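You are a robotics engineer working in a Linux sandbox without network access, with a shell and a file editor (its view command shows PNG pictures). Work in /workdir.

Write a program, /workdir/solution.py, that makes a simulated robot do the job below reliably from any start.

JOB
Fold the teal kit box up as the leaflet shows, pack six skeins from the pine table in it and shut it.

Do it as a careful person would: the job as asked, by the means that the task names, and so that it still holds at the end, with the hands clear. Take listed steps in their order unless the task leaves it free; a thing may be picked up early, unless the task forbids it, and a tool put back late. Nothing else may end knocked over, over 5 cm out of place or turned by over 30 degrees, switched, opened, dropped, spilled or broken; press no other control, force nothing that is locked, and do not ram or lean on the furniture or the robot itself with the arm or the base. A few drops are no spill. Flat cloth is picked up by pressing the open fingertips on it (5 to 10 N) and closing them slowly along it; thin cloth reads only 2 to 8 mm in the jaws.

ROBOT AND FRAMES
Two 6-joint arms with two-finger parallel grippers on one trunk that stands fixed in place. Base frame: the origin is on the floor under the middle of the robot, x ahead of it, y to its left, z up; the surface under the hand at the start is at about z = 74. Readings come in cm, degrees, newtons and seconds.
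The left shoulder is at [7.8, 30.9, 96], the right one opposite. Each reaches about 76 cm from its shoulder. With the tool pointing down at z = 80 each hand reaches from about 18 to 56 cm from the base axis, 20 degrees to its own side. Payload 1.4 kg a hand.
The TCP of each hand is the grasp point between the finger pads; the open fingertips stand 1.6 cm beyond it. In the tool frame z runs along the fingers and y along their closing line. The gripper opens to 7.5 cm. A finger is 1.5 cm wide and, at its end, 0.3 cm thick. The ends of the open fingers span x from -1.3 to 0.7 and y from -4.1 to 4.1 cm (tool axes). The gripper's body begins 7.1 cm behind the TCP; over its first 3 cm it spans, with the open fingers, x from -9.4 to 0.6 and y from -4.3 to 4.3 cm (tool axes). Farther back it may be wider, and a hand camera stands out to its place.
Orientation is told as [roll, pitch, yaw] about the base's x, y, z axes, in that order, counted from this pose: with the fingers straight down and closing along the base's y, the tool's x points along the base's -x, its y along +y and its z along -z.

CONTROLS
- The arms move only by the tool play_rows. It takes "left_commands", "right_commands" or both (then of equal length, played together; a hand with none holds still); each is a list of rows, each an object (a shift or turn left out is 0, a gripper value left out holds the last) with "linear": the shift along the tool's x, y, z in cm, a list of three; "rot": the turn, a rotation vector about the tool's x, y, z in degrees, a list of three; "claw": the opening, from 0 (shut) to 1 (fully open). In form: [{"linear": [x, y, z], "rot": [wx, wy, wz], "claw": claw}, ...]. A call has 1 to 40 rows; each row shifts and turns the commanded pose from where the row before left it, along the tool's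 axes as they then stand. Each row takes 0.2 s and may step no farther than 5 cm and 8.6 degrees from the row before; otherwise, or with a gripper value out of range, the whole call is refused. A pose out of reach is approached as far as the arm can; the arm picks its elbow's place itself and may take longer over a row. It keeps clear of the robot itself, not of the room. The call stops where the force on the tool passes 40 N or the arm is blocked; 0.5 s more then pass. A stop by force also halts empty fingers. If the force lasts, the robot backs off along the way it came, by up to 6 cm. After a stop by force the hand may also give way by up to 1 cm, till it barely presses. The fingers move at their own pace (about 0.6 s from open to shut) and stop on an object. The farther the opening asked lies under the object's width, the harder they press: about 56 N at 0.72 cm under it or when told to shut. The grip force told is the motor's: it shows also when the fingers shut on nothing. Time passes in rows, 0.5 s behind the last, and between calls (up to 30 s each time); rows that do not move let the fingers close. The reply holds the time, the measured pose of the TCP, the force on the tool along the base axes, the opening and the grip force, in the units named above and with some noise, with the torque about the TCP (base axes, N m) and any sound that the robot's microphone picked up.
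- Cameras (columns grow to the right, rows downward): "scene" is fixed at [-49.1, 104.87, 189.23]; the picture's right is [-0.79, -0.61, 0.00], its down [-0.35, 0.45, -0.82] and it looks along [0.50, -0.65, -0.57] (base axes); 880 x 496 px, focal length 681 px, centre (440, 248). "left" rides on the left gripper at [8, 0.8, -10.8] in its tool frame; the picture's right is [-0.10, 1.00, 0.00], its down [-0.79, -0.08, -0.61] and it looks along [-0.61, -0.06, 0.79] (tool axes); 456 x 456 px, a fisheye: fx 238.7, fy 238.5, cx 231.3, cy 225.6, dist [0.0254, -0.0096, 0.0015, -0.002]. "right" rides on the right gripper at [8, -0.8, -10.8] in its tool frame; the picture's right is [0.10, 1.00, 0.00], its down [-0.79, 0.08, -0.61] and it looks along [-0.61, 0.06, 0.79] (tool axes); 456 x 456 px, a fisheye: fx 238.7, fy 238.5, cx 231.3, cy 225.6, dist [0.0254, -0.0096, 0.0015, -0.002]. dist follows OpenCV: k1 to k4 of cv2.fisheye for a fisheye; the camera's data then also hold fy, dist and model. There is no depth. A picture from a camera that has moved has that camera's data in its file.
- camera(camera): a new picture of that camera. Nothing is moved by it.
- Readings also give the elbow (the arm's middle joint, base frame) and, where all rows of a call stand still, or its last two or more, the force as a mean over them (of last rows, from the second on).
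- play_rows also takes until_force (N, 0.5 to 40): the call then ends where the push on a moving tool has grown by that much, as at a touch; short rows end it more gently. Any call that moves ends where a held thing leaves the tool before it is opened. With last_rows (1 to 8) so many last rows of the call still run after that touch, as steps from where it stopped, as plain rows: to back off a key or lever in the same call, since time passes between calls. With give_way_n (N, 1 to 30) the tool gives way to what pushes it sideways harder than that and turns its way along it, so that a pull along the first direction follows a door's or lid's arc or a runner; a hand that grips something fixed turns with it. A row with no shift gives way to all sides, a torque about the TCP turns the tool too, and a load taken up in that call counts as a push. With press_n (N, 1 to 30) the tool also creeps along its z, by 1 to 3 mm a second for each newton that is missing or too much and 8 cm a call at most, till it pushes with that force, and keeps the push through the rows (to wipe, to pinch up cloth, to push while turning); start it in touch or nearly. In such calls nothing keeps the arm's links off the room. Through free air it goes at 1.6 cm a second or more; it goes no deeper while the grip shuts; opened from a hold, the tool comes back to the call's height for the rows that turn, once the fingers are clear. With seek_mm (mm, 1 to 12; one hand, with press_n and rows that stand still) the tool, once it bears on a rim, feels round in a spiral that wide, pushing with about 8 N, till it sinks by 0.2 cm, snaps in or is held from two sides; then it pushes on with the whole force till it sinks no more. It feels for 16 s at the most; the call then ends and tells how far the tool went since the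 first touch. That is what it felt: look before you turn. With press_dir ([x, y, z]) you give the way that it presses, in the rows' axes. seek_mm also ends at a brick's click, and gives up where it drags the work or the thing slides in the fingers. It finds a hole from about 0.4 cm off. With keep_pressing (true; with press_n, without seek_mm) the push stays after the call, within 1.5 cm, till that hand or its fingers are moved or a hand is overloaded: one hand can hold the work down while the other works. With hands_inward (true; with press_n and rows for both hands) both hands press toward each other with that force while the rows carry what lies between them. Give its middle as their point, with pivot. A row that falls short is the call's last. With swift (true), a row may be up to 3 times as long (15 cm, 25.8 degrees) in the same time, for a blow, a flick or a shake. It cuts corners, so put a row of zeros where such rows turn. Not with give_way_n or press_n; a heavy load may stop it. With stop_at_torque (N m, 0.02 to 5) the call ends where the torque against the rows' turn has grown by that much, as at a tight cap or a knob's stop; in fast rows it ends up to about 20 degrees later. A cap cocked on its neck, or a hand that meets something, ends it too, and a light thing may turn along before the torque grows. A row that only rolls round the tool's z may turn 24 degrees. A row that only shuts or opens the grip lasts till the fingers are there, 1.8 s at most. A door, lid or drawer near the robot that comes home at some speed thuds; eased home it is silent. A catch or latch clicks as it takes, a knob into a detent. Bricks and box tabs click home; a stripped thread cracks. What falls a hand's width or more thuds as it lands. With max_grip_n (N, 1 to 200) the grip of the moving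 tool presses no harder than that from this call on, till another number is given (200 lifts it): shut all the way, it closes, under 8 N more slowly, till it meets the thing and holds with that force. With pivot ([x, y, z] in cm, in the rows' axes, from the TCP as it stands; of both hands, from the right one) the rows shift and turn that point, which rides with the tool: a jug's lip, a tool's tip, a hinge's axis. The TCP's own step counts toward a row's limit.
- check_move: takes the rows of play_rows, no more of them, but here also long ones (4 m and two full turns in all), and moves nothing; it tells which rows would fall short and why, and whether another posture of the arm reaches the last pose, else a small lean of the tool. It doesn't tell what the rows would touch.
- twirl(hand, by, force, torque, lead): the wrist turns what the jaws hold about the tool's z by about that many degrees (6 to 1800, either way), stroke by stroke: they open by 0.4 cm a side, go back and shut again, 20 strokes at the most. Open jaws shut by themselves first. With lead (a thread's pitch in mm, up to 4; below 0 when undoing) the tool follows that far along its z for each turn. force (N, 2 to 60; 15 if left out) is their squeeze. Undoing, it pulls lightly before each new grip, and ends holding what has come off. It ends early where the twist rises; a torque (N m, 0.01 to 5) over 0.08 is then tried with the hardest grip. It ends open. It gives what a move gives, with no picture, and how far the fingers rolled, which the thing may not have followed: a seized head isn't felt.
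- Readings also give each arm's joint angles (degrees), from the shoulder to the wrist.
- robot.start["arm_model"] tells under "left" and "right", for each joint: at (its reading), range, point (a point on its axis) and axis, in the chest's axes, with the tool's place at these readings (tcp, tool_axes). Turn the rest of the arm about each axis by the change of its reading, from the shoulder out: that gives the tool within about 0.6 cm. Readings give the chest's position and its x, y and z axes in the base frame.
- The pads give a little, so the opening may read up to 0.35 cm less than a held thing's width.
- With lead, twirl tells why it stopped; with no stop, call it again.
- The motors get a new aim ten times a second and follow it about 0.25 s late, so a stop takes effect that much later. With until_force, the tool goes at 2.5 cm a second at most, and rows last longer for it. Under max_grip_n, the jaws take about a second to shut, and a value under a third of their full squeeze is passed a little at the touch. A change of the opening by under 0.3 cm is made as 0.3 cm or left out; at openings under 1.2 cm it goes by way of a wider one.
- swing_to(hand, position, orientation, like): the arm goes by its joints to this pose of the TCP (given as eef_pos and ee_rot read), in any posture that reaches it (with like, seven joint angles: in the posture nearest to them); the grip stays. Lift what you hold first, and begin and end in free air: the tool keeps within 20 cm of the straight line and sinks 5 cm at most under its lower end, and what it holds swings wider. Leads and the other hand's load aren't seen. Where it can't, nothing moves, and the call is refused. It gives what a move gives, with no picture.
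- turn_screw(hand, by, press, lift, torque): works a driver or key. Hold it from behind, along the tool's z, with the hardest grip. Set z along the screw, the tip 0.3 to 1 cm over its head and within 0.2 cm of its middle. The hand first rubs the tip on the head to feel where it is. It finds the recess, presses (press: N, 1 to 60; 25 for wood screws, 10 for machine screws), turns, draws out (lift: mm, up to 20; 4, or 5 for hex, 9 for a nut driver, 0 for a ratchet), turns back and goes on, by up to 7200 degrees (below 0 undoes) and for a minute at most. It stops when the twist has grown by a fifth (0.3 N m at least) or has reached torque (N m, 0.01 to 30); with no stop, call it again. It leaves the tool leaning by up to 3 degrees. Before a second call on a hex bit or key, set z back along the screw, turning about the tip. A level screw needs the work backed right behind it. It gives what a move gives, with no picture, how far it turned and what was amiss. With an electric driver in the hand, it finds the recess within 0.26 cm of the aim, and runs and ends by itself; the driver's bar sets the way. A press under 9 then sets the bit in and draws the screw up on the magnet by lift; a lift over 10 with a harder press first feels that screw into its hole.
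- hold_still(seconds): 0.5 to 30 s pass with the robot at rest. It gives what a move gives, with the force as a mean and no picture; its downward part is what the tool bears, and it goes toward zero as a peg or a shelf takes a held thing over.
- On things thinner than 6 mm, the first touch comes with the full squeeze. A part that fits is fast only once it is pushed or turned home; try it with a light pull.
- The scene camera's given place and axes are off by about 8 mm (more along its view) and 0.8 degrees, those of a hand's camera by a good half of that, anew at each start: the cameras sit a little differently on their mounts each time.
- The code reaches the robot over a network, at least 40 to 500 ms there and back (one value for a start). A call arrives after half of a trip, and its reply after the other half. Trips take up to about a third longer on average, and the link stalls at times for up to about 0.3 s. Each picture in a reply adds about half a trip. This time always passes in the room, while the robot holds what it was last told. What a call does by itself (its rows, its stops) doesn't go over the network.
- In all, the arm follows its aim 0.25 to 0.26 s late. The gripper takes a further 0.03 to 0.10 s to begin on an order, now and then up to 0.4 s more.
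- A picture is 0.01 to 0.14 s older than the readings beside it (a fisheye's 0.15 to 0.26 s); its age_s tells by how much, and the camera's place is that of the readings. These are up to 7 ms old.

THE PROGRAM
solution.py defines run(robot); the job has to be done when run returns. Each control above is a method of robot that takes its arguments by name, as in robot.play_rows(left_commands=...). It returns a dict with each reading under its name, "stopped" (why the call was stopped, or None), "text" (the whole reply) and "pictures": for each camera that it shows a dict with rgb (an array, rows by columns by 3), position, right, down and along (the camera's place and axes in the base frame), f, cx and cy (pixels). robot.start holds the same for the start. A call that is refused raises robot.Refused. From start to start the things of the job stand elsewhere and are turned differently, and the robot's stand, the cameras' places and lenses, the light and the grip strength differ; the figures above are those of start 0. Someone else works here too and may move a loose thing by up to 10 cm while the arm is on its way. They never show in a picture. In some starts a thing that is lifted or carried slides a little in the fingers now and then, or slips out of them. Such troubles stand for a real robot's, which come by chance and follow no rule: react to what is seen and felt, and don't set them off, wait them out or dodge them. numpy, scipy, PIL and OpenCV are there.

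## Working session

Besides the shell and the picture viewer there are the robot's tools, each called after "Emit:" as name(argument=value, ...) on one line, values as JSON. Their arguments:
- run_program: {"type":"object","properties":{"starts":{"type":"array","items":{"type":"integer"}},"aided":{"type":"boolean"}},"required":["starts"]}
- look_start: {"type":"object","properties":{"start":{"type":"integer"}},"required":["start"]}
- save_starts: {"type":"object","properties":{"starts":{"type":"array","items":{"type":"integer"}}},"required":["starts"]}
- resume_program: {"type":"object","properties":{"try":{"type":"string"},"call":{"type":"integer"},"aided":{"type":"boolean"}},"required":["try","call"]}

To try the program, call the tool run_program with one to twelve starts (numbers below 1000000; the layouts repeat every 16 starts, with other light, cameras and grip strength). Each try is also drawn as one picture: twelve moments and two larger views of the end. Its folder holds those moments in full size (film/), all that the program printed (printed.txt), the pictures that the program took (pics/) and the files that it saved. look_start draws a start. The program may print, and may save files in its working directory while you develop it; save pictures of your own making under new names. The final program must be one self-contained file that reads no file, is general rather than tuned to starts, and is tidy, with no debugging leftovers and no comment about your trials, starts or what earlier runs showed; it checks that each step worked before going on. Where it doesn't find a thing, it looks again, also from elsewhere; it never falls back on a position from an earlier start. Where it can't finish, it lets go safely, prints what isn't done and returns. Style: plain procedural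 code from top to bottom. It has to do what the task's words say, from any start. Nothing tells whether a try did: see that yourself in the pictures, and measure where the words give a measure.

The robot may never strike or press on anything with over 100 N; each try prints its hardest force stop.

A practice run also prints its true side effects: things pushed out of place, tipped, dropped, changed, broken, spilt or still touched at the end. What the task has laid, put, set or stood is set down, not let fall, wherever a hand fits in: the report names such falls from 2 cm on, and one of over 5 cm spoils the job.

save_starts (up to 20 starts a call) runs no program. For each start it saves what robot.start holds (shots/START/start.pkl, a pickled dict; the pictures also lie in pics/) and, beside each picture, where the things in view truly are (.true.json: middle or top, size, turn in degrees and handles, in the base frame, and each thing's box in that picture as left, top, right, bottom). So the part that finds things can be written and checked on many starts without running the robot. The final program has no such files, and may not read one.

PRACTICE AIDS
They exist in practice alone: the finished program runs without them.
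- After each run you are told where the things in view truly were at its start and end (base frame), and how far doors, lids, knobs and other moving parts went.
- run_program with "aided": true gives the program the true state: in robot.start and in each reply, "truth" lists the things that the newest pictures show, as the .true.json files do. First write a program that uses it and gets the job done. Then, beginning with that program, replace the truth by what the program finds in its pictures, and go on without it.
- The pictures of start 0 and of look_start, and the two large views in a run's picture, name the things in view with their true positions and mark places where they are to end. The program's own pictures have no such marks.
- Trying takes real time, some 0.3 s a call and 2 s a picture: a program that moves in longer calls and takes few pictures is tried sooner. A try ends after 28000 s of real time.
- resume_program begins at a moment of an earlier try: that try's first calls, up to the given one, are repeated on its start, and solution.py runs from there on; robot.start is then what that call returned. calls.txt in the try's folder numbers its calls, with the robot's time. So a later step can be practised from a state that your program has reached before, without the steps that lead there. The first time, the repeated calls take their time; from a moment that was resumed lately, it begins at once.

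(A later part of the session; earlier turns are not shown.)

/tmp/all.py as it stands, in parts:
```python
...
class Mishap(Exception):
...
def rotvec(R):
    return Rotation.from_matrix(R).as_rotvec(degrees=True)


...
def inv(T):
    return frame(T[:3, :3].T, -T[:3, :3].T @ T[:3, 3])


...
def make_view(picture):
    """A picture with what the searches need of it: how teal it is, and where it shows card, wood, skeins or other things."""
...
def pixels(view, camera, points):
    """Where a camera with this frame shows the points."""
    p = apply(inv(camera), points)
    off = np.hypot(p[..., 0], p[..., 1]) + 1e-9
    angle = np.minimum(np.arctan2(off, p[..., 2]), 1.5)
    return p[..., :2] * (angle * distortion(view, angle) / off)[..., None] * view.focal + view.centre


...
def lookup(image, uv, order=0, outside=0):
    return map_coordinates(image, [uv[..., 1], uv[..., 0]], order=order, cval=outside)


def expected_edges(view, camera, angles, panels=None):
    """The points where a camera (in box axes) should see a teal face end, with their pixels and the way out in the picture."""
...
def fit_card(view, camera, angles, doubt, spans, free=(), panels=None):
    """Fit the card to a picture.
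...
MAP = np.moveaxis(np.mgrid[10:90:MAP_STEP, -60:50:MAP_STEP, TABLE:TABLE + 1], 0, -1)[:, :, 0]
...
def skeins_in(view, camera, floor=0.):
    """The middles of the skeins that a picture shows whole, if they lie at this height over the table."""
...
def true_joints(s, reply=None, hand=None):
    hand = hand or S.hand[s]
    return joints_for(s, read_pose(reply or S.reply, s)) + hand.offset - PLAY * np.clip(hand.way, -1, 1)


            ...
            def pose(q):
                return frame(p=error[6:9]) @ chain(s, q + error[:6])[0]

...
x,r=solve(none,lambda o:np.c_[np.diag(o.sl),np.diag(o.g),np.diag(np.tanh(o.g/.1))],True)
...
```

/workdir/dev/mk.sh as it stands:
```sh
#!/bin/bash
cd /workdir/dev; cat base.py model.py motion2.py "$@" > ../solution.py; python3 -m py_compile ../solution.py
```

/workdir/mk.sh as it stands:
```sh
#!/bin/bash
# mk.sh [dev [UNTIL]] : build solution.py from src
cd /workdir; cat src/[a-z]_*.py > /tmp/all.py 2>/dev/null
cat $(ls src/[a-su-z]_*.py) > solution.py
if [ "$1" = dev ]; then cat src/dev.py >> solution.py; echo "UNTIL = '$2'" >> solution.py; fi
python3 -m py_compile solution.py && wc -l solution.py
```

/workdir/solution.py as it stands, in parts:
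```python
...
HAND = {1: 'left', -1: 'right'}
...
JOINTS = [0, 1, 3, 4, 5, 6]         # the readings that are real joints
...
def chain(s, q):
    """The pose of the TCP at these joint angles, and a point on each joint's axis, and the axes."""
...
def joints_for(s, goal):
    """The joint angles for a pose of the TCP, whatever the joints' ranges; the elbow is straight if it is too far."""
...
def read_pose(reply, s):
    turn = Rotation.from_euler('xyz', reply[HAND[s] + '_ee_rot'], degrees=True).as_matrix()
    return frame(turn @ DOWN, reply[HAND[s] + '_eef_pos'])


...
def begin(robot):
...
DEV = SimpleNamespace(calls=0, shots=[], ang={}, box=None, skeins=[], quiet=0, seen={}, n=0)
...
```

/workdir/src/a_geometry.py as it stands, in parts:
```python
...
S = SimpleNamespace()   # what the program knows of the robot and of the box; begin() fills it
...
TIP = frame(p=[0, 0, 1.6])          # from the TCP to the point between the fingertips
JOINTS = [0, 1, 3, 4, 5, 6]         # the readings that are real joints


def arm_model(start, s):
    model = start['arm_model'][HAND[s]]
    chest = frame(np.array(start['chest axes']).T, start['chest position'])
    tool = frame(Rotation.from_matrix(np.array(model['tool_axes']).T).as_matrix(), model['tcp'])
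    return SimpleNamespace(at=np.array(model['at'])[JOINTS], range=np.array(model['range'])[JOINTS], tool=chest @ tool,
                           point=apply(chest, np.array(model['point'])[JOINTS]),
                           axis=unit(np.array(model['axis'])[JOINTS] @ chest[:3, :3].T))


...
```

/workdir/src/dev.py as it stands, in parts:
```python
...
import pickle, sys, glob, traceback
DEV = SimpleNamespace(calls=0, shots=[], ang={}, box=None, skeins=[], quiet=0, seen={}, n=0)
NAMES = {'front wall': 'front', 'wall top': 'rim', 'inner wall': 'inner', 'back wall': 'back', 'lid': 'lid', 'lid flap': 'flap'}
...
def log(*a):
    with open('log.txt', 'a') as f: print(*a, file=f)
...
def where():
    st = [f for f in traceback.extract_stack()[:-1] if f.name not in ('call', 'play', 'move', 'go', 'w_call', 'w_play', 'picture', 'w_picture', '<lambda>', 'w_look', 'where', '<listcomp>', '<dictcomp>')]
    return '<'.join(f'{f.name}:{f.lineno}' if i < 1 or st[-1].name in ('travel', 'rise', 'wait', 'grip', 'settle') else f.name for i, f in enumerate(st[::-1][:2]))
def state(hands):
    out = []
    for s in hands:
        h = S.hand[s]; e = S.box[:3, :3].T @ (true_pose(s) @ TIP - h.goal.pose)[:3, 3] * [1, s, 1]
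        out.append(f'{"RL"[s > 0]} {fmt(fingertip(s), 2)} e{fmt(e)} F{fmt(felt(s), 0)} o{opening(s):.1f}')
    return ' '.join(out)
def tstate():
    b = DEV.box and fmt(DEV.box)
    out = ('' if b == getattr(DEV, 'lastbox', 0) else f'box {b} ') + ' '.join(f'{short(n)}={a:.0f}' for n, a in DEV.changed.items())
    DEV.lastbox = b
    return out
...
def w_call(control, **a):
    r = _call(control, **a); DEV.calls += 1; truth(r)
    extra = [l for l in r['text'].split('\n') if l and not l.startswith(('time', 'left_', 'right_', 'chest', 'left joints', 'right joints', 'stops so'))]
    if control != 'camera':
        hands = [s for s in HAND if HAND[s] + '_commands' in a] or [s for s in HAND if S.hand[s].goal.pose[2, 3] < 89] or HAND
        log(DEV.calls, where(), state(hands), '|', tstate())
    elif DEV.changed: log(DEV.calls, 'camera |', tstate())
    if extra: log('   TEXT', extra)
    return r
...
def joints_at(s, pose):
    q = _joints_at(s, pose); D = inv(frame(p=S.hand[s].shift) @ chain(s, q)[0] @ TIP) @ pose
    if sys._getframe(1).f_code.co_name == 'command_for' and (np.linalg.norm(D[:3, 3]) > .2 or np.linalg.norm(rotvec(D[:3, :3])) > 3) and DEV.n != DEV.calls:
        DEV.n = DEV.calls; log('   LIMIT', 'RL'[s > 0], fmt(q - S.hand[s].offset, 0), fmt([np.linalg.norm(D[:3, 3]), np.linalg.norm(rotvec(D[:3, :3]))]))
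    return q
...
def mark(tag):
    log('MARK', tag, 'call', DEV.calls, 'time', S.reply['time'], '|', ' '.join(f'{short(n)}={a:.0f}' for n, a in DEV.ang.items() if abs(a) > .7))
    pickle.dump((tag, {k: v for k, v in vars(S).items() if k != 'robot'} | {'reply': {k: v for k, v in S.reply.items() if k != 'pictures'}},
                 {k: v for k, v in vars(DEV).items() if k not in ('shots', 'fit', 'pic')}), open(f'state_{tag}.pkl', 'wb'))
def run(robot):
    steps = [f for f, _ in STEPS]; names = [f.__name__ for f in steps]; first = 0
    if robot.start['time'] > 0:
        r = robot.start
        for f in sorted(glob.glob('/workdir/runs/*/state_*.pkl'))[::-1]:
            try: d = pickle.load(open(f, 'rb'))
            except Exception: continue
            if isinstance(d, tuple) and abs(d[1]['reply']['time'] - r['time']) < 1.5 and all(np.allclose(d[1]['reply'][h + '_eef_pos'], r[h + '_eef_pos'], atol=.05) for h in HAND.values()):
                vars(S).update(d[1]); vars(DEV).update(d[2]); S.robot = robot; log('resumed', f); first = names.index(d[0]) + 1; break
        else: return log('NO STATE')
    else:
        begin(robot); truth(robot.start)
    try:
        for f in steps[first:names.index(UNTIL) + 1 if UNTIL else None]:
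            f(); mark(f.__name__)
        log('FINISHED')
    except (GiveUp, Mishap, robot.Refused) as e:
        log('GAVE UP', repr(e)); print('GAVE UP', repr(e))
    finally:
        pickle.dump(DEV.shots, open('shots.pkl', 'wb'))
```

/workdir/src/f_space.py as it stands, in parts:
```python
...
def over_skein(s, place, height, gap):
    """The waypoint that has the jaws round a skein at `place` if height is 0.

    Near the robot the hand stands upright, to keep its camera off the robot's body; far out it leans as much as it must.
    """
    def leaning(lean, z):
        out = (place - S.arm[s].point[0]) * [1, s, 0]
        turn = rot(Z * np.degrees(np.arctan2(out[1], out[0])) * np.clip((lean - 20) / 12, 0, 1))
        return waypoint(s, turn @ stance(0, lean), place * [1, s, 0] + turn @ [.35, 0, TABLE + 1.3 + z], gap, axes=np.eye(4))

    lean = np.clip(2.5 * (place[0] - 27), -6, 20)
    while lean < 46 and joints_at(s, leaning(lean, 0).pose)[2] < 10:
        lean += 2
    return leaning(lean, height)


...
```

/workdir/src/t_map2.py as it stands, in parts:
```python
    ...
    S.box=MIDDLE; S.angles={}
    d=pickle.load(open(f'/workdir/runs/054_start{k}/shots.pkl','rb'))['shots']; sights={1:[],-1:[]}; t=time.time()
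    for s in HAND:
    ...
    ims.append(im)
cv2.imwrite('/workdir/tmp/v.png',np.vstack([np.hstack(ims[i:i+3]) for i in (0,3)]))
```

```bash
cd /workdir && sed -n '/SKEINS/,$p' runs/059_start0/log.txt | cut -c1-260; sed -n '/SKEINS/,$p' runs/059_start3/log.txt | tail -32 | cut -c1-260
```

```text
   SKEINS 34.9,-28.8 42.2,-30.4 44.9,18.0 52.4,-27.7 53.0,16.1 66.5,16.1
39 travel:560<take_skein:789 L 10.06,24.91,8.46 e0.2,0.6,0.2 F-0,-0,1 o7.5 | 
41 take_skein:795<clear L 10.12,24.74,1.45 e0.1,0.6,0.2 F-0,-0,0 o7.5 | 
42 settle:572<take_skein:796 L 9.89,24.56,0.99 e-0.2,0.4,-0.3 F-0,-0,-0 o7.5 | 
43 settle:572<take_skein:796 L 10.38,24.16,1.42 e0.3,-0.0,0.1 F0,-0,0 o7.5 | 
44 settle:572<take_skein:796 L 10.25,24.28,1.58 e0.2,0.1,0.3 F-0,-0,1 o7.5 | 
45 grip:579<take_skein:797 L 10.15,24.32,1.53 e0.1,0.2,0.2 F-1,-0,2 o4.7 | 
46 take_skein:799<clear L 10.07,24.36,4.66 e0.0,0.2,0.1 F-1,0,3 o4.7 | 
47 clear:857<work L -3.26,31.72,5.02 e0.1,0.4,0.1 F-1,-0,1 o4.7 | 
48 clear:858<work L -3.74,31.68,1.86 e-0.4,0.3,0.6 F0,-1,-8 o4.7 | 
49 grip:579<release_skein:807 L -3.74,31.67,1.28 e-0.4,0.3,0.0 F0,-0,-2 o7.5 | 
50 rise:594<release_skein:808 L -3.55,31.49,9.02 e-0.2,0.1,0.0 F-0,0,2 o7.5 | 
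51 travel:560<home:602 L 1.05,38.27,19.02 e-0.0,0.6,0.0 F0,-1,3 o7.5 | 
52 travel:560<take_skein:789 L 16.57,19.95,8.18 e-0.0,0.6,-0.1 F-1,0,2 o7.5 | 
54 take_skein:795<clear L 16.99,19.62,1.39 e0.0,0.5,0.1 F-0,-0,-0 o7.5 | 
55 settle:572<take_skein:796 L 16.88,19.41,1.13 e-0.1,0.3,-0.2 F-0,-0,0 o7.5 | 
56 settle:572<take_skein:796 L 16.93,19.31,1.21 e-0.0,0.2,-0.1 F-0,-0,1 o7.5 | 
57 grip:579<take_skein:797 L 16.96,19.13,1.21 e0.0,-0.0,-0.1 F-0,-0,1 o4.7 | 
58 take_skein:799<clear L 17.27,18.92,4.87 e0.3,-0.2,0.3 F0,-0,-0 o4.7 | 
59 clear:857<work L 3.21,28.91,5.07 e0.1,0.2,0.2 F0,-0,0 o4.7 | 
60 clear:858<work L 2.86,29.10,1.29 e-0.3,0.4,0.0 F0,-0,1 o4.7 | 
61 grip:579<release_skein:807 L 2.84,29.10,1.29 e-0.3,0.4,0.0 F0,-0,1 o7.5 | 
62 rise:594<release_skein:808 L 3.18,28.81,9.32 e0.0,0.1,0.3 F0,-0,-0 o7.5 | 
63 travel:560<home:602 L 1.19,38.09,19.42 e0.1,0.4,0.4 F0,-1,-0 o7.5 | 
   LIMIT L 13,74,14,80,93,7 1.8,0.0
64 travel:560<take_skein:789 L 22.61,19.22,4.87 e-6.5,5.1,-3.4 F-3,2,18 o7.5 | 
   BACKOFF Mishap('no skein in the jaws')
66 rise:594<back_off:747 L 23.30,18.63,5.21 e0.7,-0.6,0.3 F1,-1,-7 o7.5 | 
67 rise:594<back_off:747 R -19.88,12.29,19.44 e-0.0,0.0,0.1 F-0,-0,0 o7.5 | 
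68 rise:594<back_off:749 R -19.88,12.30,19.44 e-0.0,0.0,0.1 F-0,-0,0 o7.5 | 
69 travel:560<home:602 R -19.72,12.26,18.98 e-0.1,0.0,-0.0 F-0,-0,2 o7.5 | 
   LIMIT L 13,77,14,76,94,13 0.3,0.0
70 rise:594<back_off:749 L 20.48,20.61,17.19 e-2.1,1.4,0.2 F-3,2,10 o7.5 | 
   LIMIT L 12,65,14,86,93,8 1.4,3.6
71 travel:560<home:602 L 0.74,37.29,18.42 e-0.3,-0.4,-0.6 F-1,-0,14 o7.5 | 
   TEXT ['stopped in row 9 (left hand): the arm was blocked; the commanded pose is now the measured one']
GAVE UP Mishap('stopped in row 9 (left hand): the arm was blocked; the commanded pose is now the measured one')
76 travel:560<home:602 R 1.13,26.19,19.00 e0.1,-0.1,-0.0 F0,0,-1 o7.5 | 
   SKEINS 29.5,24.7 29.6,-24.6 40.6,-25.1 48.0,21.6 50.7,-26.3 69.1,11.2
   LIMIT L 15,72,15,83,93,7 1.8,0.0
77 travel:560<take_skein:789 L 14.22,21.26,7.80 e-9.8,-0.7,-0.5 F-9,-0,18 o7.5 | 
   BACKOFF Mishap('no skein in the jaws')
79 rise:594<back_off:747 L 14.72,21.13,7.94 e0.5,-0.1,0.1 F0,-0,-2 o7.5 | 
80 rise:594<back_off:747 R 1.05,26.44,19.15 e-0.1,0.2,0.2 F-0,-0,2 o7.5 | 
81 rise:594<back_off:749 R 1.04,26.45,19.14 e-0.1,0.2,0.1 F-0,-0,2 o7.5 | 
82 travel:560<home:602 R 1.04,26.57,19.15 e-0.0,0.3,0.1 F-0,-0,3 o7.5 | 
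   LIMIT L 17,74,15,71,94,19 0.2,0.0
83 rise:594<back_off:749 L 12.34,21.12,16.87 e-1.9,-0.1,-0.1 F-1,-0,1 o7.5 | 
   LIMIT L 16,66,15,82,94,15 0.5,0.0
84 travel:560<home:602 L -17.29,24.34,18.18 e-0.8,-0.4,-0.8 F2,-0,10 o7.5 | 
85 travel:560<find_skeins:731 L -12.20,21.70,18.85 e0.2,-0.2,-0.2 F-0,0,1 o7.5 | 
87 travel:560<home:602 L -16.21,24.53,18.91 e0.3,-0.2,-0.1 F-0,0,0 o7.5 | 
88 travel:560<find_skeins:731 R 2.46,21.96,18.97 e-0.1,0.4,-0.0 F0,-0,3 o7.5 | 
90 travel:560<home:602 R 1.01,26.60,19.16 e-0.1,0.3,0.2 F-0,-0,2 o7.5 | 
   SKEINS 29.5,24.7 29.7,-24.6 40.6,-25.0 48.0,21.6 50.7,-26.3 69.1,11.2
   LIMIT L 15,72,15,83,93,8 1.8,0.0
91 travel:560<take_skein:789 L 11.09,21.92,7.67 e-12.9,-0.0,-0.6 F4,-1,-5 o7.5 | 
   TEXT ["left hand out of reach, approached as far as the arm can: row 9 (row 9: the arm can't take that pose from this posture; short by 1.2 cm and 2.0 degrees)"]
   BACKOFF Mishap('a hand fell short')
92 rise:594<back_off:747 L 10.87,21.83,6.53 e-0.2,-0.1,-1.1 F-1,-0,5 o7.5 | 
93 rise:594<back_off:747 R 1.07,26.80,19.31 e0.1,0.2,0.2 F-0,-0,1 o7.5 | 
94 rise:594<back_off:749 R 1.07,26.80,19.31 e0.1,0.2,0.2 F-0,-0,1 o7.5 | 
95 travel:560<home:602 R 0.92,26.66,18.98 e-0.1,0.3,-0.0 F-0,-1,3 o7.5 | 
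   LIMIT L 16,74,15,79,94,13 0.6,0.0
96 rise:594<back_off:749 L 8.95,21.83,16.62 e-2.1,-0.1,-0.4 F-3,-0,8 o7.5 | 
   LIMIT L 15,62,21,86,93,9 0.4,1.0
97 travel:560<home:602 L -17.27,24.21,18.33 e-0.8,-0.5,-0.7 F1,0,16 o7.5 | 
   TEXT ['stopped in row 9 (left hand): the arm was blocked; the commanded pose is now the measured one']
GAVE UP Mishap('stopped in row 9 (left hand): the arm was blocked; the commanded pose is now the measured one')
```

```bash
cd /workdir && cat > dev/base.py <<'E'
import pickle,sys,glob
import numpy as np
np.set_printoptions(precision=2,suppress=True,linewidth=200)
exec(open('/workdir/solution.py').read().split('# ================================================================== DEV')[0])
def load(k):
    class R: start=pickle.load(open(f'/workdir/shots/{k}/start.pkl','rb'))
    begin(R); return R
E
python3 - <<'E'
exec(open('/workdir/dev/base.py').read())
for k in (0,3,7):
  R=load(k)
  for s in HAND:
    for q in ([20,40,70,70,90,20],[40,60,40,60,60,-60]):
        q=np.array(q,float); print(k,s,joints_for(s,chain(s,q)[0])-q)
    print('  read', joints_for(s,read_pose(R.start,s))-np.array(R.start[HAND[s]+'_joint angles'])[JOINTS])
E
```

```text
0 1 [ 0.02  0.   -0.01  0.01  0.01  0.01]
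0 1 [ 0.02 -0.02  0.05 -0.05  0.02  0.01]
  read [-0.06  0.02 -0.02 -0.01 -0.05 -0.06]
0 -1 [-0.02 -0.    0.01 -0.01 -0.02 -0.  ]
0 -1 [-0.02  0.02 -0.04  0.04 -0.02 -0.01]
  read [ 0.06  0.07 -0.1   0.05  0.05  0.05]
3 1 [ 0.03  0.01 -0.01  0.01  0.03  0.  ]
3 1 [ 0.03 -0.02  0.05 -0.05  0.01  0.02]
  read [ 0.05  0.05 -0.05 -0.02  0.05  0.05]
3 -1 [-0.03 -0.    0.01 -0.01 -0.03 -0.01]
3 -1 [-0.03  0.02 -0.03  0.03 -0.   -0.02]
  read [-0.08 -0.04  0.1  -0.08  0.03  0.02]
7 1 [ 0.02  0.   -0.01  0.01  0.02  0.  ]
7 1 [ 0.02 -0.02  0.04 -0.05  0.02  0.01]
  read [-0.02 -0.03  0.1  -0.03 -0.04 -0.02]
7 -1 [-0.02 -0.    0.01 -0.01 -0.03  0.01]
7 -1 [-0.02  0.01 -0.03  0.04 -0.01 -0.01]
  read [-0.05 -0.06  0.02  0.   -0.03 -0.04]
```

```bash
cd /workdir && python3 - <<'E'
p='src/dev.py'; t=open(p).read()
t=t.replace("seen={}, n=0)","seen={}, n=0, track=[])")
t=t.replace("""        log(DEV.calls, where(), state(hands), '|', tstate())
""","""        log(DEV.calls, where(), state(hands), '|', tstate())
        for s in hands: h = S.hand[s]; DEV.track.append(dict(s=s, at=where(), want=h.joints.copy(), got=true_joints(s), read=joints_for(s, read_pose(r, s)), sent=joints_for(s, h.sent), way=h.way.copy(), push=h.goal.push, stop=r['stopped']))
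""")
t=t.replace("not in ('shots', 'fit', 'pic')","not in ('shots', 'fit', 'pic', 'track')")
t=t.replace("""        pickle.dump(DEV.shots, open('shots.pkl', 'wb'))""","""        pickle.dump(DEV.shots, open('shots.pkl', 'wb')); pickle.dump(DEV.track, open('track.pkl', 'wb'))""")
open(p,'w').write(t)
p='src/a_geometry.py'; t=open(p).read()
t=t.replace('''    return SimpleNamespace(at=np.array(model['at'])[JOINTS], range=np.array(model['range'])[JOINTS], tool=chest @ tool,''','''    limits = np.array(model['range'], float)[JOINTS]
    limits[2, 0] = STRAIGHTEST
    return SimpleNamespace(at=np.array(model['at'])[JOINTS], range=limits, tool=chest @ tool,''')
t=t.replace('''are real joints
''','''are real joints
STRAIGHTEST = 20                    # the elbow is kept bent, for near full stretch it may snap through
''')
open(p,'w').write(t)
p='src/f_space.py'; t=open(p).read()
t=t.replace(".pose)[2] < 10:",".pose)[2] < STRAIGHTEST + 9:")
open(p,'w').write(t)
E
./mk.sh dev; python3 - <<'E'
exec(open('/workdir/dev/base.py').read())
load(3)
for p in ((69.5,10.7),(64.7,3.4),(67,16),(56,-32),(58,21),(62,9),(50,20)):
    s=1 if p[1]>0 else -1
    for h in (0,7):
        w=over_skein(s,np.array([*p,74.]),h,7.5); q=joints_at(s,w.pose); print(p,h,q,np.degrees(np.arccos(-w.pose[2,2])).round(),((chain(s,q)[0]@TIP)-w.pose)[:3,3])
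E
```

```text
1205 solution.py
(69.5, 10.7) 0 [16.91 78.85 33.64 25.51 90.03 -0.  ] 42.0 [-0.01 -0.02  0.  ]
(69.5, 10.7) 7 [16.91 76.94 21.57 39.49 90.03 -0.  ] 42.0 [-0.01 -0.02  0.  ]
(64.7, 3.4) 0 [24.38 75.95 37.43 28.61 90.03 -0.  ] 38.0 [-0.01 -0.02  0.  ]
(64.7, 3.4) 7 [24.38 73.5  26.4  42.09 90.03 -0.  ] 38.0 [-0.01 -0.02  0.  ]
(67, 16) 0 [12.93 74.06 39.41 32.52 90.03 -0.  ] 34.0 [-0.   -0.02  0.  ]
(67, 16) 7 [12.93 71.85 27.89 46.26 90.03 -0.  ] 34.0 [-0.   -0.02  0.  ]
(56, -32) 0 [-2.37 52.99 76.68 30.36 89.17 -2.23] 20.0 [-0.   -0.02 -0.  ]
(56, -32) 7 [-2.37 46.99 70.85 42.19 89.17 -2.23] 20.0 [-0.   -0.02 -0.  ]
(58, 21) 0 [10.15 59.65 63.68 36.96 93.49  9.55] 20.0 [-0.   -0.02  0.  ]
(58, 21) 7 [10.15 54.71 56.71 48.87 93.49  9.55] 20.0 [-0.   -0.02  0.  ]
(62, 9) 0 [21.23 77.73 29.06 47.62 94.8   9.86] 26.0 [-0.01 -0.02  0.  ]
(62, 9) 7 [21.21 74.06 21.5  66.57 94.8   9.84] 26.0 [-3.78  1.47 -1.16]
(50, 20) 0 [13.32 43.42 94.82 22.27 94.55 12.54] 20.0 [-0.   -0.01  0.  ]
(50, 20) 7 [13.32 36.08 89.66 34.76 94.55 12.54] 20.0 [-0.   -0.01  0.  ]
```

Emit:
run_program(starts=[0,3], aided=true)

```text
start 0: the program ran to its end; ended at 120 s after 71 calls; force stops 0; side effects: none; picture: runs/060_start0/film.png
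truly, at the start (base frame, cm): teal kit box middle [45.6, -8.0, 74.1], turned -67.0 degrees; skein middle [35.0, -28.5, 75.3], turned -88.0 degrees; teal kit box inside top [45.8, -8.0, 74.3], turned -67.0 degrees; skein middle [45.0, 17.9, 75.3], turned 171.0 degrees; skein middle [42.3, -30.1, 75.3], turned -27.0 degrees; skein middle [53.2, 16.0, 75.3], turned -110.0 degrees; skein middle [52.6, -27.5, 75.3], turned 31.0 degrees; skein middle [67.1, 16.0, 75.3], turned -102.0 degrees; leaf pair middle [37.5, 42.2, 79.5], turned 0.0 degrees; leaf pair middle [37.5, 47.4, 79.5], turned 0.0 degrees; leaf pair middle [37.5, 37.0, 79.5], turned 0.0 degrees; leaf pair middle [37.5, 52.6, 79.5], turned 0.0 degrees; leaf stand middle [37.5, 42.2, 75.5], turned -90.0 degrees; leaf pair middle [37.5, 31.8, 79.5], turned 0.0 degrees; white planter middle [49.5, 54.5, 76.7], turned -90.0 degrees; long flipper middle [34.2, -68.0, 74.9], turned -94.0 degrees
truly, at the end (base frame, cm): teal kit box middle [45.6, -8.0, 74.1], turned -67.0 degrees; skein middle [29.7, 19.5, 75.3], turned 170.0 degrees; teal kit box inside top [45.8, -8.0, 74.3], turned -67.0 degrees; skein middle [36.5, 19.7, 75.3], turned -109.0 degrees; skein middle [42.3, -30.1, 75.3], turned -27.0 degrees; skein middle [35.0, -28.5, 75.3], turned -88.0 degrees; skein middle [67.1, 16.0, 75.3], turned -102.0 degrees; leaf pair middle [37.5, 31.8, 79.5], turned 0.0 degrees; leaf pair middle [37.5, 37.0, 79.5], turned 0.0 degrees; leaf pair middle [37.5, 42.2, 79.5], turned 0.0 degrees; teal kit box right front ear middle [41.5, -22.8, 74.1], turned to -0.0 degrees (shut 90.0, open 0.0); leaf stand middle [37.5, 42.2, 75.5], turned -90.0 degrees; teal kit box inner wall middle [32.2, -13.7, 74.1], turned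 to -0.0 degrees (shut 90.0, open 0.0); teal kit box wall top middle [34.6, -12.7, 74.1], turned to -0.0 degrees (shut 90.0, open 0.0); leaf pair middle [37.5, 47.4, 79.5], turned 0.0 degrees; teal kit box front wall middle [37.1, -11.6, 74.1], turned to -0.0 degrees (shut 90.0, open 0.0)
truly, parts that move: teal kit box left side turns from 90 (shut) to 0 (open) degrees: 0 at the start, 0 to 0 on the way, 0 at the end; teal kit box right front ear turns from 90 (shut) to 0 (open) degrees: -0 at the start, -0 to -0 on the way, -0 at the end; teal kit box inner wall turns from 90 (shut) to 0 (open) degrees: -0 at the start, -0 to -0 on the way, -0 at the end; teal kit box wall top turns from 90 (shut) to 0 (open) degrees: -0 at the start, -0 to -0 on the way, -0 at the end; teal kit box front wall turns from 90 (shut) to 0 (open) degrees: -0 at the start, -0 to -0 on the way, -0 at the end; teal kit box left front ear turns from 90 (shut) to 0 (open) degrees: -0 at the start, -0 to -0 on the way, -0 at the end; teal kit box left back ear turns from 90 (shut) to 0 (open) degrees: 0 at the start, 0 to 0 on the way, 0 at the end; teal kit box right side turns from 90 (shut) to 0 (open) degrees: 0 at the start, 0 to 0 on the way, 0 at the end
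GAVE UP Mishap('stopped in row 10 (left hand): the arm was blocked; the commanded pose is now the measured one')

start 3: the program ran to its end; ended at 206 s after 135 calls; force stops 0; side effects: none; picture: runs/060_start3/film.png
truly, at the start (base frame, cm): teal kit box middle [39.6, -1.9, 74.1], turned -110.0 degrees; skein middle [29.2, -20.4, 75.3], turned -94.0 degrees; teal kit box inside top [39.7, -1.9, 74.3], turned -110.0 degrees; skein middle [50.9, -26.3, 75.3], turned 29.0 degrees; skein middle [28.3, 20.6, 75.3], turned -148.0 degrees; skein middle [40.6, -24.9, 75.3], turned -34.0 degrees; skein middle [48.2, 21.3, 75.3], turned -133.0 degrees; skein middle [69.5, 10.7, 75.3], turned -111.0 degrees; leaf pair middle [32.5, 52.4, 79.5], turned 0.0 degrees; leaf pair middle [32.5, 47.2, 79.5], turned 0.0 degrees; leaf pair middle [32.5, 57.6, 79.5], turned 0.0 degrees; leaf pair middle [32.5, 42.0, 79.5], turned 0.0 degrees; leaf stand middle [32.5, 47.2, 75.5], turned -90.0 degrees; teal kit box right side middle [35.5, -13.2, 74.1], turned to 0.0 degrees (shut 90.0, open 0.0); leaf pair middle [32.5, 36.8, 79.5], turned 0.0 degrees; teal kit box right back ear middle [44.2, -16.3, 74.1], turned to 0.0 degrees (shut 90.0, open 0.0)
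truly, at the end (base frame, cm): teal kit box middle [40.3, -0.2, 74.2], turned -104.0 degrees; skein middle [29.8, 24.5, 75.3], turned -149.0 degrees; teal kit box inside top [40.5, -0.2, 74.3], turned -104.0 degrees; skein middle [29.2, -24.4, 75.3], turned -94.0 degrees; skein middle [35.7, 23.9, 75.3], turned -103.0 degrees; skein middle [44.5, 25.6, 75.3], turned 173.0 degrees; skein middle [40.6, -24.9, 75.3], turned -34.0 degrees; skein middle [50.9, -26.3, 75.3], turned 29.0 degrees; leaf pair middle [32.5, 36.8, 79.5], turned 0.0 degrees; leaf pair middle [32.5, 42.0, 79.5], turned 0.0 degrees; teal kit box left front ear middle [33.9, 13.7, 74.2], turned to 0.0 degrees (shut 90.0, open 0.0); teal kit box right side middle [37.5, -11.8, 74.2], turned to 0.0 degrees (shut 90.0, open 0.0); leaf pair middle [32.5, 47.2, 79.5], turned 0.0 degrees; teal kit box right front ear middle [28.2, -9.6, 74.2], turned to 0.0 degrees (shut 90.0, open 0.0); teal kit box left side middle [43.1, 11.5, 74.2], turned to 0.0 degrees (shut 90.0, open 0.0); leaf stand middle [32.5, 47.2, 75.5], turned -90.0 degrees
truly, parts that move: teal kit box right side turns from 90 (shut) to 0 (open) degrees: 0 at the start, 0 to 0 on the way, 0 at the end; teal kit box right back ear turns from 90 (shut) to 0 (open) degrees: 0 at the start, 0 to 0 on the way, 0 at the end; teal kit box right front ear turns from 90 (shut) to 0 (open) degrees: -0 at the start, -0 to -0 on the way, 0 at the end; teal kit box left front ear turns from 90 (shut) to 0 (open) degrees: -0 at the start, -0 to -0 on the way, 0 at the end; teal kit box back wall turns from 90 (shut) to 0 (open) degrees: -0 at the start, -0 to -0 on the way, -0 at the end; teal kit box left side turns from 90 (shut) to 0 (open) degrees: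 0 at the start, 0 to 0 on the way, 0 at the end; teal kit box front wall turns from 90 (shut) to 0 (open) degrees: -0 at the start, -0 to -0 on the way, 0 at the end; teal kit box wall top turns from 90 (shut) to 0 (open) degrees: -0 at the start, -0 to -0 on the way, 0 at the end
GAVE UP GiveUp('the blank could not be slid into place')
```

```bash
cd /workdir && tail -14 runs/060_start0/log.txt | cut -c1-260; tac runs/060_start3/log.txt | sed '/SKEINS/q' | tac | cut -c1-260; python3 - <<'E'
import pickle,numpy as np
np.set_printoptions(precision=2,suppress=True,linewidth=200)
T=pickle.load(open('runs/060_start0/track.pkl','rb'))
for t in T[-10:-6]: print(t['at'],t['want'],t['read'],t['sent'])
T+=pickle.load(open('runs/060_start3/track.pkl','rb'))
for s in (1,-1):
  A=[t for t in T if t['s']==s and not t['stop'] and not t['push'].any() and t['want'][2]>30 and ('travel' in t['at'] or 'take' in t['at'] or 'rise' in t['at'])]
  for j in range(6):
    w=np.array([t['way'][j] for t in A]); m=np.array([t['got'][j]-t['want'][j] for t in A])
    print(s,j,'pos',(w>.9).sum(),np.percentile(m[w>.9],[10,50,90]),'neg',(w<-.9).sum(),np.percentile(m[w<-.9],[10,50,90]))
E
```

```text
62 rise:597<release_skein:811 L 3.27,28.85,9.34 e0.1,0.2,0.3 F-1,-0,1 o7.5 | 
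63 travel:563<home:605 L 1.16,38.06,19.44 e0.1,0.4,0.4 F-0,-1,1 o7.5 | 
64 travel:563<take_skein:792 L 28.77,14.89,7.72 e-0.3,0.8,-0.6 F-3,1,6 o7.5 | 
   BACKOFF Mishap('no skein in the jaws')
66 rise:597<back_off:750 L 28.90,14.53,7.52 e0.1,-0.4,-0.2 F-1,1,2 o7.5 | 
67 rise:597<back_off:750 R -19.94,12.31,19.39 e-0.0,0.0,0.0 F-0,0,1 o7.5 | 
68 rise:597<back_off:752 R -19.94,12.31,19.38 e-0.0,0.0,0.0 F-0,0,1 o7.5 | 
69 travel:563<home:605 R -19.75,12.22,18.85 e-0.1,-0.0,-0.1 F0,-0,2 o7.5 | 
   LIMIT L 12,73,22,62,90,0 3.4,7.1
70 rise:597<back_off:752 L 25.47,16.74,16.66 e-3.3,1.8,-0.3 F-0,1,-2 o7.5 | 
   LIMIT L 12,65,22,75,90,-2 4.2,7.1
71 travel:563<home:605 L 1.01,37.47,17.93 e-0.1,-0.2,-1.1 F-1,-0,17 o7.5 | 
   TEXT ['stopped in row 10 (left hand): the arm was blocked; the commanded pose is now the measured one']
GAVE UP Mishap('stopped in row 10 (left hand): the arm was blocked; the commanded pose is now the measured one')
   SKEINS 29.2,-24.7 29.7,24.6 35.5,24.1 40.6,-25.1 44.3,25.8 50.8,-26.4
100 slide:886<work L 1.20,7.93,12.44 e0.2,-0.1,0.4 F-2,1,3 o0.0 R 0.87,7.94,12.09 e-0.1,-0.1,0.1 F0,0,-0 o0.0 | 
   LOOK#26 L slide:887<work True 39.7,-1.9,-19.2 true 39.6,-1.9,74.1,-20.0,0.0 fit 132/0.89/0.13
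102 slide:893<work L 1.15,8.06,0.01 e0.1,0.1,0.0 F-1,1,-4 o0.0 R 0.72,8.45,0.04 e-0.3,0.5,0.0 F-0,-0,-8 o0.0 | 
103 slide:894<work L -1.56,9.62,1.44 e0.5,-0.1,0.4 F-2,1,2 o0.0 R 2.66,5.55,0.94 e-0.6,0.2,-0.1 F1,0,1 o0.0 | box 39.9,-0.4,74.2,-15.0,0.0 
104 slide:895<work L -1.95,9.67,12.40 e0.1,-0.1,0.4 F-2,2,3 o0.0 R 3.02,5.43,11.93 e-0.2,0.1,-0.1 F0,1,0 o0.0 | 
105 travel:563<home:605 R -8.00,26.94,19.05 e0.0,-0.1,0.0 F-0,0,-1 o7.5 | 
106 travel:563<inspect:717 L -0.06,7.89,18.30 e-0.1,-0.1,0.3 F-2,0,6 o7.5 | 
   LOOK#27 L inspect:718<check True 39.7,-0.2,-14.8 true 39.9,-0.4,74.2,-15.0,0.0 fit 175/0.97/0.13
108 travel:563<home:605 L -14.51,24.26,18.78 e-0.1,-0.1,-0.2 F-0,-0,11 o7.5 | 
109 slide:886<work L 1.14,7.78,12.55 e0.1,-0.2,0.6 F-1,1,3 o0.0 R 0.92,7.95,11.89 e-0.1,-0.1,-0.1 F0,0,0 o0.0 | 
   LOOK#28 L slide:887<work True 40.0,-0.4,-15.0 true 39.9,-0.4,74.2,-15.0,0.0 fit 131/0.87/0.13
111 slide:893<work L 1.05,8.01,0.02 e0.0,0.0,0.0 F-1,1,-4 o0.0 R 0.76,8.47,0.06 e-0.2,0.5,0.1 F-0,-0,-8 o0.0 | box 39.9,-0.4,74.1,-15.0,0.0 
112 slide:894<work L -0.68,8.21,1.38 e0.5,-0.1,0.4 F-1,1,2 o0.0 R 2.07,7.32,0.92 e-0.8,0.2,-0.1 F1,0,-1 o0.0 | box 40.0,-0.2,74.2,-14.0,0.0 
113 slide:895<work L -1.02,8.14,12.30 e0.2,-0.2,0.3 F-2,2,4 o0.0 R 2.71,7.10,12.06 e-0.2,-0.0,0.1 F0,0,-1 o0.0 | 
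114 travel:563<home:605 R -8.03,26.87,18.96 e-0.0,-0.1,-0.0 F-0,0,1 o7.5 | 
115 travel:563<inspect:717 L -0.14,7.92,18.26 e-0.1,-0.1,0.3 F-2,0,7 o7.5 | 
   LOOK#29 L inspect:718<check True 39.8,-0.0,-13.9 true 40.0,-0.2,74.2,-14.0,0.0 fit 171/0.97/0.13
117 travel:563<home:605 L -14.10,24.48,18.81 e-0.0,0.1,-0.2 F-0,-0,10 o7.5 | 
118 slide:886<work L 0.83,7.90,12.41 e-0.2,-0.1,0.4 F-2,2,4 o0.0 R 0.96,8.01,11.99 e-0.0,0.0,-0.0 F0,-0,-0 o0.0 | 
   LOOK#30 L slide:887<work True 39.8,-0.1,-13.9 true 40.0,-0.2,74.2,-14.0,0.0 fit 139/0.89/0.12
120 slide:893<work L 1.17,8.12,0.03 e0.2,0.1,0.0 F-1,0,-5 o0.0 R 0.50,8.30,0.05 e-0.5,0.3,0.1 F0,0,-6 o0.0 | box 40.0,-0.2,74.1,-14.0,0.0 
121 slide:894<work L -0.37,8.01,1.24 e0.5,-0.1,0.2 F-1,1,2 o0.0 R 2.53,7.46,0.86 e-0.5,0.1,-0.1 F1,0,-1 o0.0 | box 40.1,-0.1,74.1,-14.0,0.0 
122 slide:895<work L -0.77,8.08,12.28 e0.1,-0.1,0.3 F-2,2,4 o0.0 R 2.85,7.31,12.23 e-0.2,-0.1,0.2 F0,0,-1 o0.0 | 
123 travel:563<home:605 R -8.14,27.03,18.85 e-0.1,0.0,-0.2 F0,0,3 o7.5 | 
124 travel:563<inspect:717 L -0.06,7.87,18.27 e-0.1,-0.1,0.3 F-2,1,8 o7.5 | 
   LOOK#31 L inspect:718<check True 40.0,0.0,-13.5 true 40.1,-0.1,74.1,-14.0,0.0 fit 176/0.97/0.13
126 travel:563<home:605 L -14.08,24.32,18.63 e-0.0,-0.0,-0.4 F-0,-0,11 o7.5 | 
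127 slide:886<work L 0.97,7.83,12.40 e-0.0,-0.2,0.4 F-2,2,4 o0.0 R 0.93,7.93,11.80 e-0.1,-0.1,-0.2 F-0,1,1 o0.0 | 
   LOOK#32 L slide:887<work True 40.0,-0.0,-13.5 true 40.1,-0.1,74.1,-14.0,0.0 fit 138/0.89/0.13
129 slide:893<work L 1.19,7.98,0.01 e0.2,-0.0,0.0 F-1,1,-4 o0.0 R 0.41,8.34,0.07 e-0.6,0.3,0.1 F0,0,-6 o0.0 | 
130 slide:894<work L -0.47,7.77,1.35 e0.5,-0.3,0.3 F-1,1,3 o0.0 R 2.01,7.69,0.99 e-0.8,0.1,-0.0 F1,0,-0 o0.0 | box 40.3,-0.2,74.2,-14.0,0.0 
131 slide:895<work L -0.87,7.88,12.35 e0.1,-0.1,0.4 F-2,2,4 o0.0 R 2.72,7.55,12.04 e-0.1,0.0,0.0 F0,0,-1 o0.0 | 
132 travel:563<home:605 R -8.15,27.32,18.96 e-0.1,0.3,-0.0 F0,-1,3 o7.5 | 
133 travel:563<inspect:717 L -0.17,7.86,18.36 e-0.2,-0.1,0.4 F-1,1,6 o7.5 | 
   LOOK#33 L inspect:718<check True 40.2,-0.0,-13.2 true 40.3,-0.2,74.2,-14.0,0.0 fit 169/0.95/0.13
135 travel:563<home:605 L -14.13,24.30,18.88 e-0.0,-0.2,-0.1 F-0,0,9 o7.5 | 
GAVE UP GiveUp('the blank could not be slid into place')
grip:582<release_skein:810 [ 18.87  26.1  126.44   8.47  96.37  17.81] [ 18.93  24.99 127.96  11.89  96.66  19.02] [ 19.76  26.03 127.73  11.58  96.65  19.86]
rise:597<release_skein:811 [ 18.87  14.6  120.34  26.06  96.37  17.81] [ 18.91  12.94 121.35  29.57  96.62  19.1 ] [ 19.76  12.96 120.69  29.81  96.65  19.86]
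travel:563<home:605 [  9.48  10.69 100.95  68.35  90.02 -20.51] [  8.86   8.79 101.81  72.15  90.06 -19.82] [  9.26   9.05 101.31  72.08  89.51 -19.58]
travel:563<take_skein:792 [12.67 75.05 22.66 46.3  89.84 -0.25] [12.5  72.83 27.3  48.97 89.73  0.52] [13.16 74.98 23.01 50.03 89.59  1.39]
1 0 pos 36 [-0.4  -0.09  0.35] neg 26 [-0.52 -0.17  0.05]
1 1 pos 33 [-1.57 -0.5   0.36] neg 32 [-2.69 -1.02 -0.22]
1 2 pos 28 [0.35 1.   3.61] neg 37 [-0.49  0.48  2.76]
1 3 pos 39 [-3.3  -0.2   0.27] neg 21 [-1.17 -0.31  0.18]
1 4 pos 27 [-0.45  0.05  0.51] neg 31 [-0.36  0.03  0.3 ]
1 5 pos 37 [-0.6  -0.11  0.16] neg 25 [-0.65 -0.16  0.31]
-1 0 pos 21 [-0.36 -0.03  0.22] neg 23 [-0.43 -0.12  0.06]
-1 1 pos 25 [-0.46 -0.04  0.44] neg 19 [-0.59 -0.44 -0.06]
-1 2 pos 21 [-0.17  0.28  0.8 ] neg 22 [-0.32  0.01  0.69]
-1 3 pos 24 [-0.37  0.03  0.29] neg 20 [-0.44 -0.2   0.42]
-1 4 pos 21 [-0.22  0.07  0.26] neg 18 [-0.31  0.1   0.24]
-1 5 pos 20 [-0.4  -0.09  0.13] neg 23 [-0.52 -0.11  0.15]
```

```bash
cd /workdir && cat > dev/show.py <<'E'
# show.py RUN "idx list" [cols] [scale] [overlay 0/1] -> tmp/v.png
exec(open('/workdir/dev/base.py').read())
run=glob.glob(f'/workdir/runs/{sys.argv[1]}*')[0]
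shots=pickle.load(open(run+'/shots.pkl','rb')); idx=eval(sys.argv[2]); cols=int(sys.argv[3]) if len(sys.argv)>3 else 3
sc=float(sys.argv[4]) if len(sys.argv)>4 else 1; ov=len(sys.argv)>5 and sys.argv[5]=='1'
ims=[]
for i in idx:
    d=shots[i]; im=cv2.resize(np.ascontiguousarray(d['pic']['rgb']),None,fx=sc,fy=sc,interpolation=cv2.INTER_CUBIC)
    if ov:
        v=make_view(d['pic']); box=d.get('after',d['box']); e=expected_edges(v,inv(box)@d['camera'],d.get('angles_after',d['angles']))
        for p in e.uv: cv2.circle(im,tuple(np.rint((p+.5)*sc-.5).astype(int)),1,(255,255,0),-1)
    cv2.putText(im,f"{i%len(shots)} {d['at'][:30]}",(3,14),0,.45,(255,255,255),1); ims.append(im)
while len(ims)%cols: ims.append(ims[0]*0)
cv2.imwrite('/workdir/tmp/v.png',np.vstack([np.hstack(ims[k:k+cols]) for k in range(0,len(ims),cols)])[...,::-1])
E
python3 dev/show.py 060_start0 "[-2,-1]" 2
```

```text
(no output)
```

View /workdir/tmp/v.png

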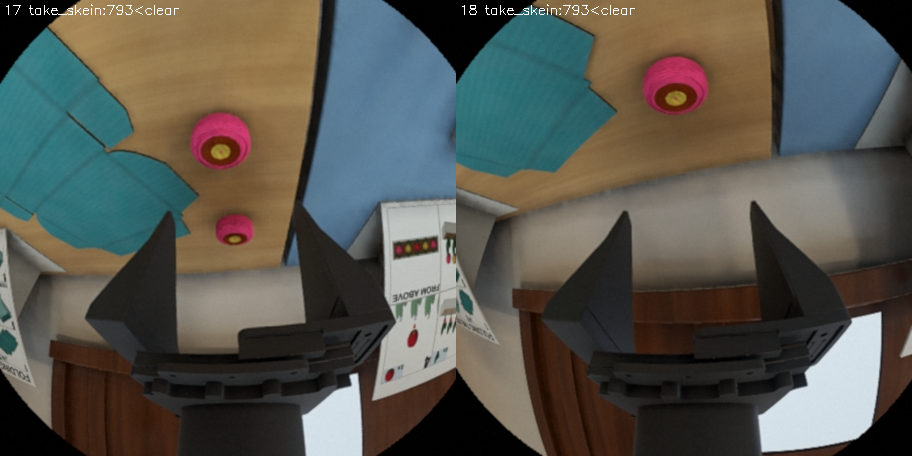

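```bash
cd /workdir && python3 - <<'E'
exec(open('/workdir/dev/base.py').read())
d=pickle.load(open('runs/060_start0/shots.pkl','rb'))[-1]
v=make_view(d['pic']); print(d['camera'][:3,3], skeins_in(v,d['camera']), d['skeins'])
uv=pixels(v,d['camera'],MAP+Z*1.35)
im=np.dstack([lookup(v.red,uv),lookup(v.pink,uv),lookup(v.wood,uv)]).astype(np.uint8)*255
rgb=np.dstack([lookup(d['pic']['rgb'][...,k],uv) for k in range(3)])
cv2.imwrite('tmp/v.png',cv2.resize(np.hstack([im[180:280,250:350],rgb[180:280,250:350]]),None,fx=4,fy=4,interpolation=0)[...,::-1])
E
```

```text
[52.95 20.47 85.97] [] [[29.7, 19.5, 75.3, 0], [36.5, 19.7, 75.3, 0], [42.3, -30.1, 75.3, 0], [35.0, -28.5, 75.3, 0], [52.6, -27.5, 75.3, 0], [67.1, 16.0, 75.3, 0]]
```

View /workdir/tmp/v.png

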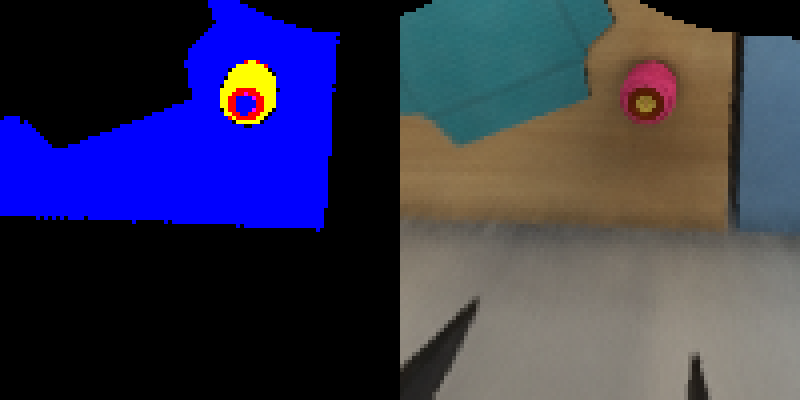

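```bash
cd /workdir && python3 - <<'E'
exec(open('/workdir/dev/base.py').read())
for d in pickle.load(open('runs/060_start0/shots.pkl','rb'))[-3:]:
    v=make_view(d['pic']); print(d['pic'].get('age_s'),d['camera'][:3,3], v.pose[:3,3], rotvec(v.pose[:3,:3].T@d['camera'][:3,:3]), skeins_in(v,d['camera']),skeins_in(v,v.pose))
    print(d['camera'][:3,2],v.pose[:3,2])
    f=fit_card(v,inv(d['box'])@d['camera'],{},(.01,.01,2,4),(30,20,12,8,5,3,2.5,2.5)); print(f.matched,f.share,(d['box']@f.camera)[:3,3],(d['box']@f.camera)[:3,2])
E
grep -n "64\|65\|66" runs/060_start0/calls.txt | head
```

```text
0.184 [33.19 19.46 91.04] [33.63 19.44 91.75] [-3.26 -0.99  0.2 ] [array([45.11, 17.98, 74.  ]), array([53.22, 16.04, 74.  ]), array([66.72, 16.01, 74.  ])] [array([44.72, 18.28, 74.  ]), array([52.23, 16.64, 74.  ]), array([64.2 , 16.97, 74.  ])]
[ 0.84 -0.06 -0.54] [ 0.81 -0.03 -0.58]
101 0.8547008547008547 [32.79 19.31 91.4 ] [ 0.84 -0.05 -0.54]
0.169 [41.43 17.45 90.76] [41.91 17.37 91.53] [-3.26 -0.97  0.23] [array([67.06, 16.  , 74.  ]), array([53.37, 16.  , 74.  ])] [array([53.07, 16.3 , 74.  ]), array([65.65, 16.61, 74.  ])]
[ 0.84 -0.06 -0.53] [ 0.81 -0.04 -0.58]
91 0.875 [41.2  17.35 91.12] [ 0.84 -0.06 -0.54]
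0.18 [52.95 20.47 85.97] [53.23 20.26 86.55] [-3.36 -0.29  1.25] [] []
[ 0.9  -0.27 -0.33] [ 0.89 -0.26 -0.39]
2 0.06666666666666667 [52.78 19.73 86.3 ] [ 0.9  -0.28 -0.33]
38:38 64.2 s play_rows
39:39 66.4 s play_rows
40:40 66.8 s camera
64:64 109.0 s play_rows
65:65 109.4 s camera
66:66 110.8 s play_rows
```

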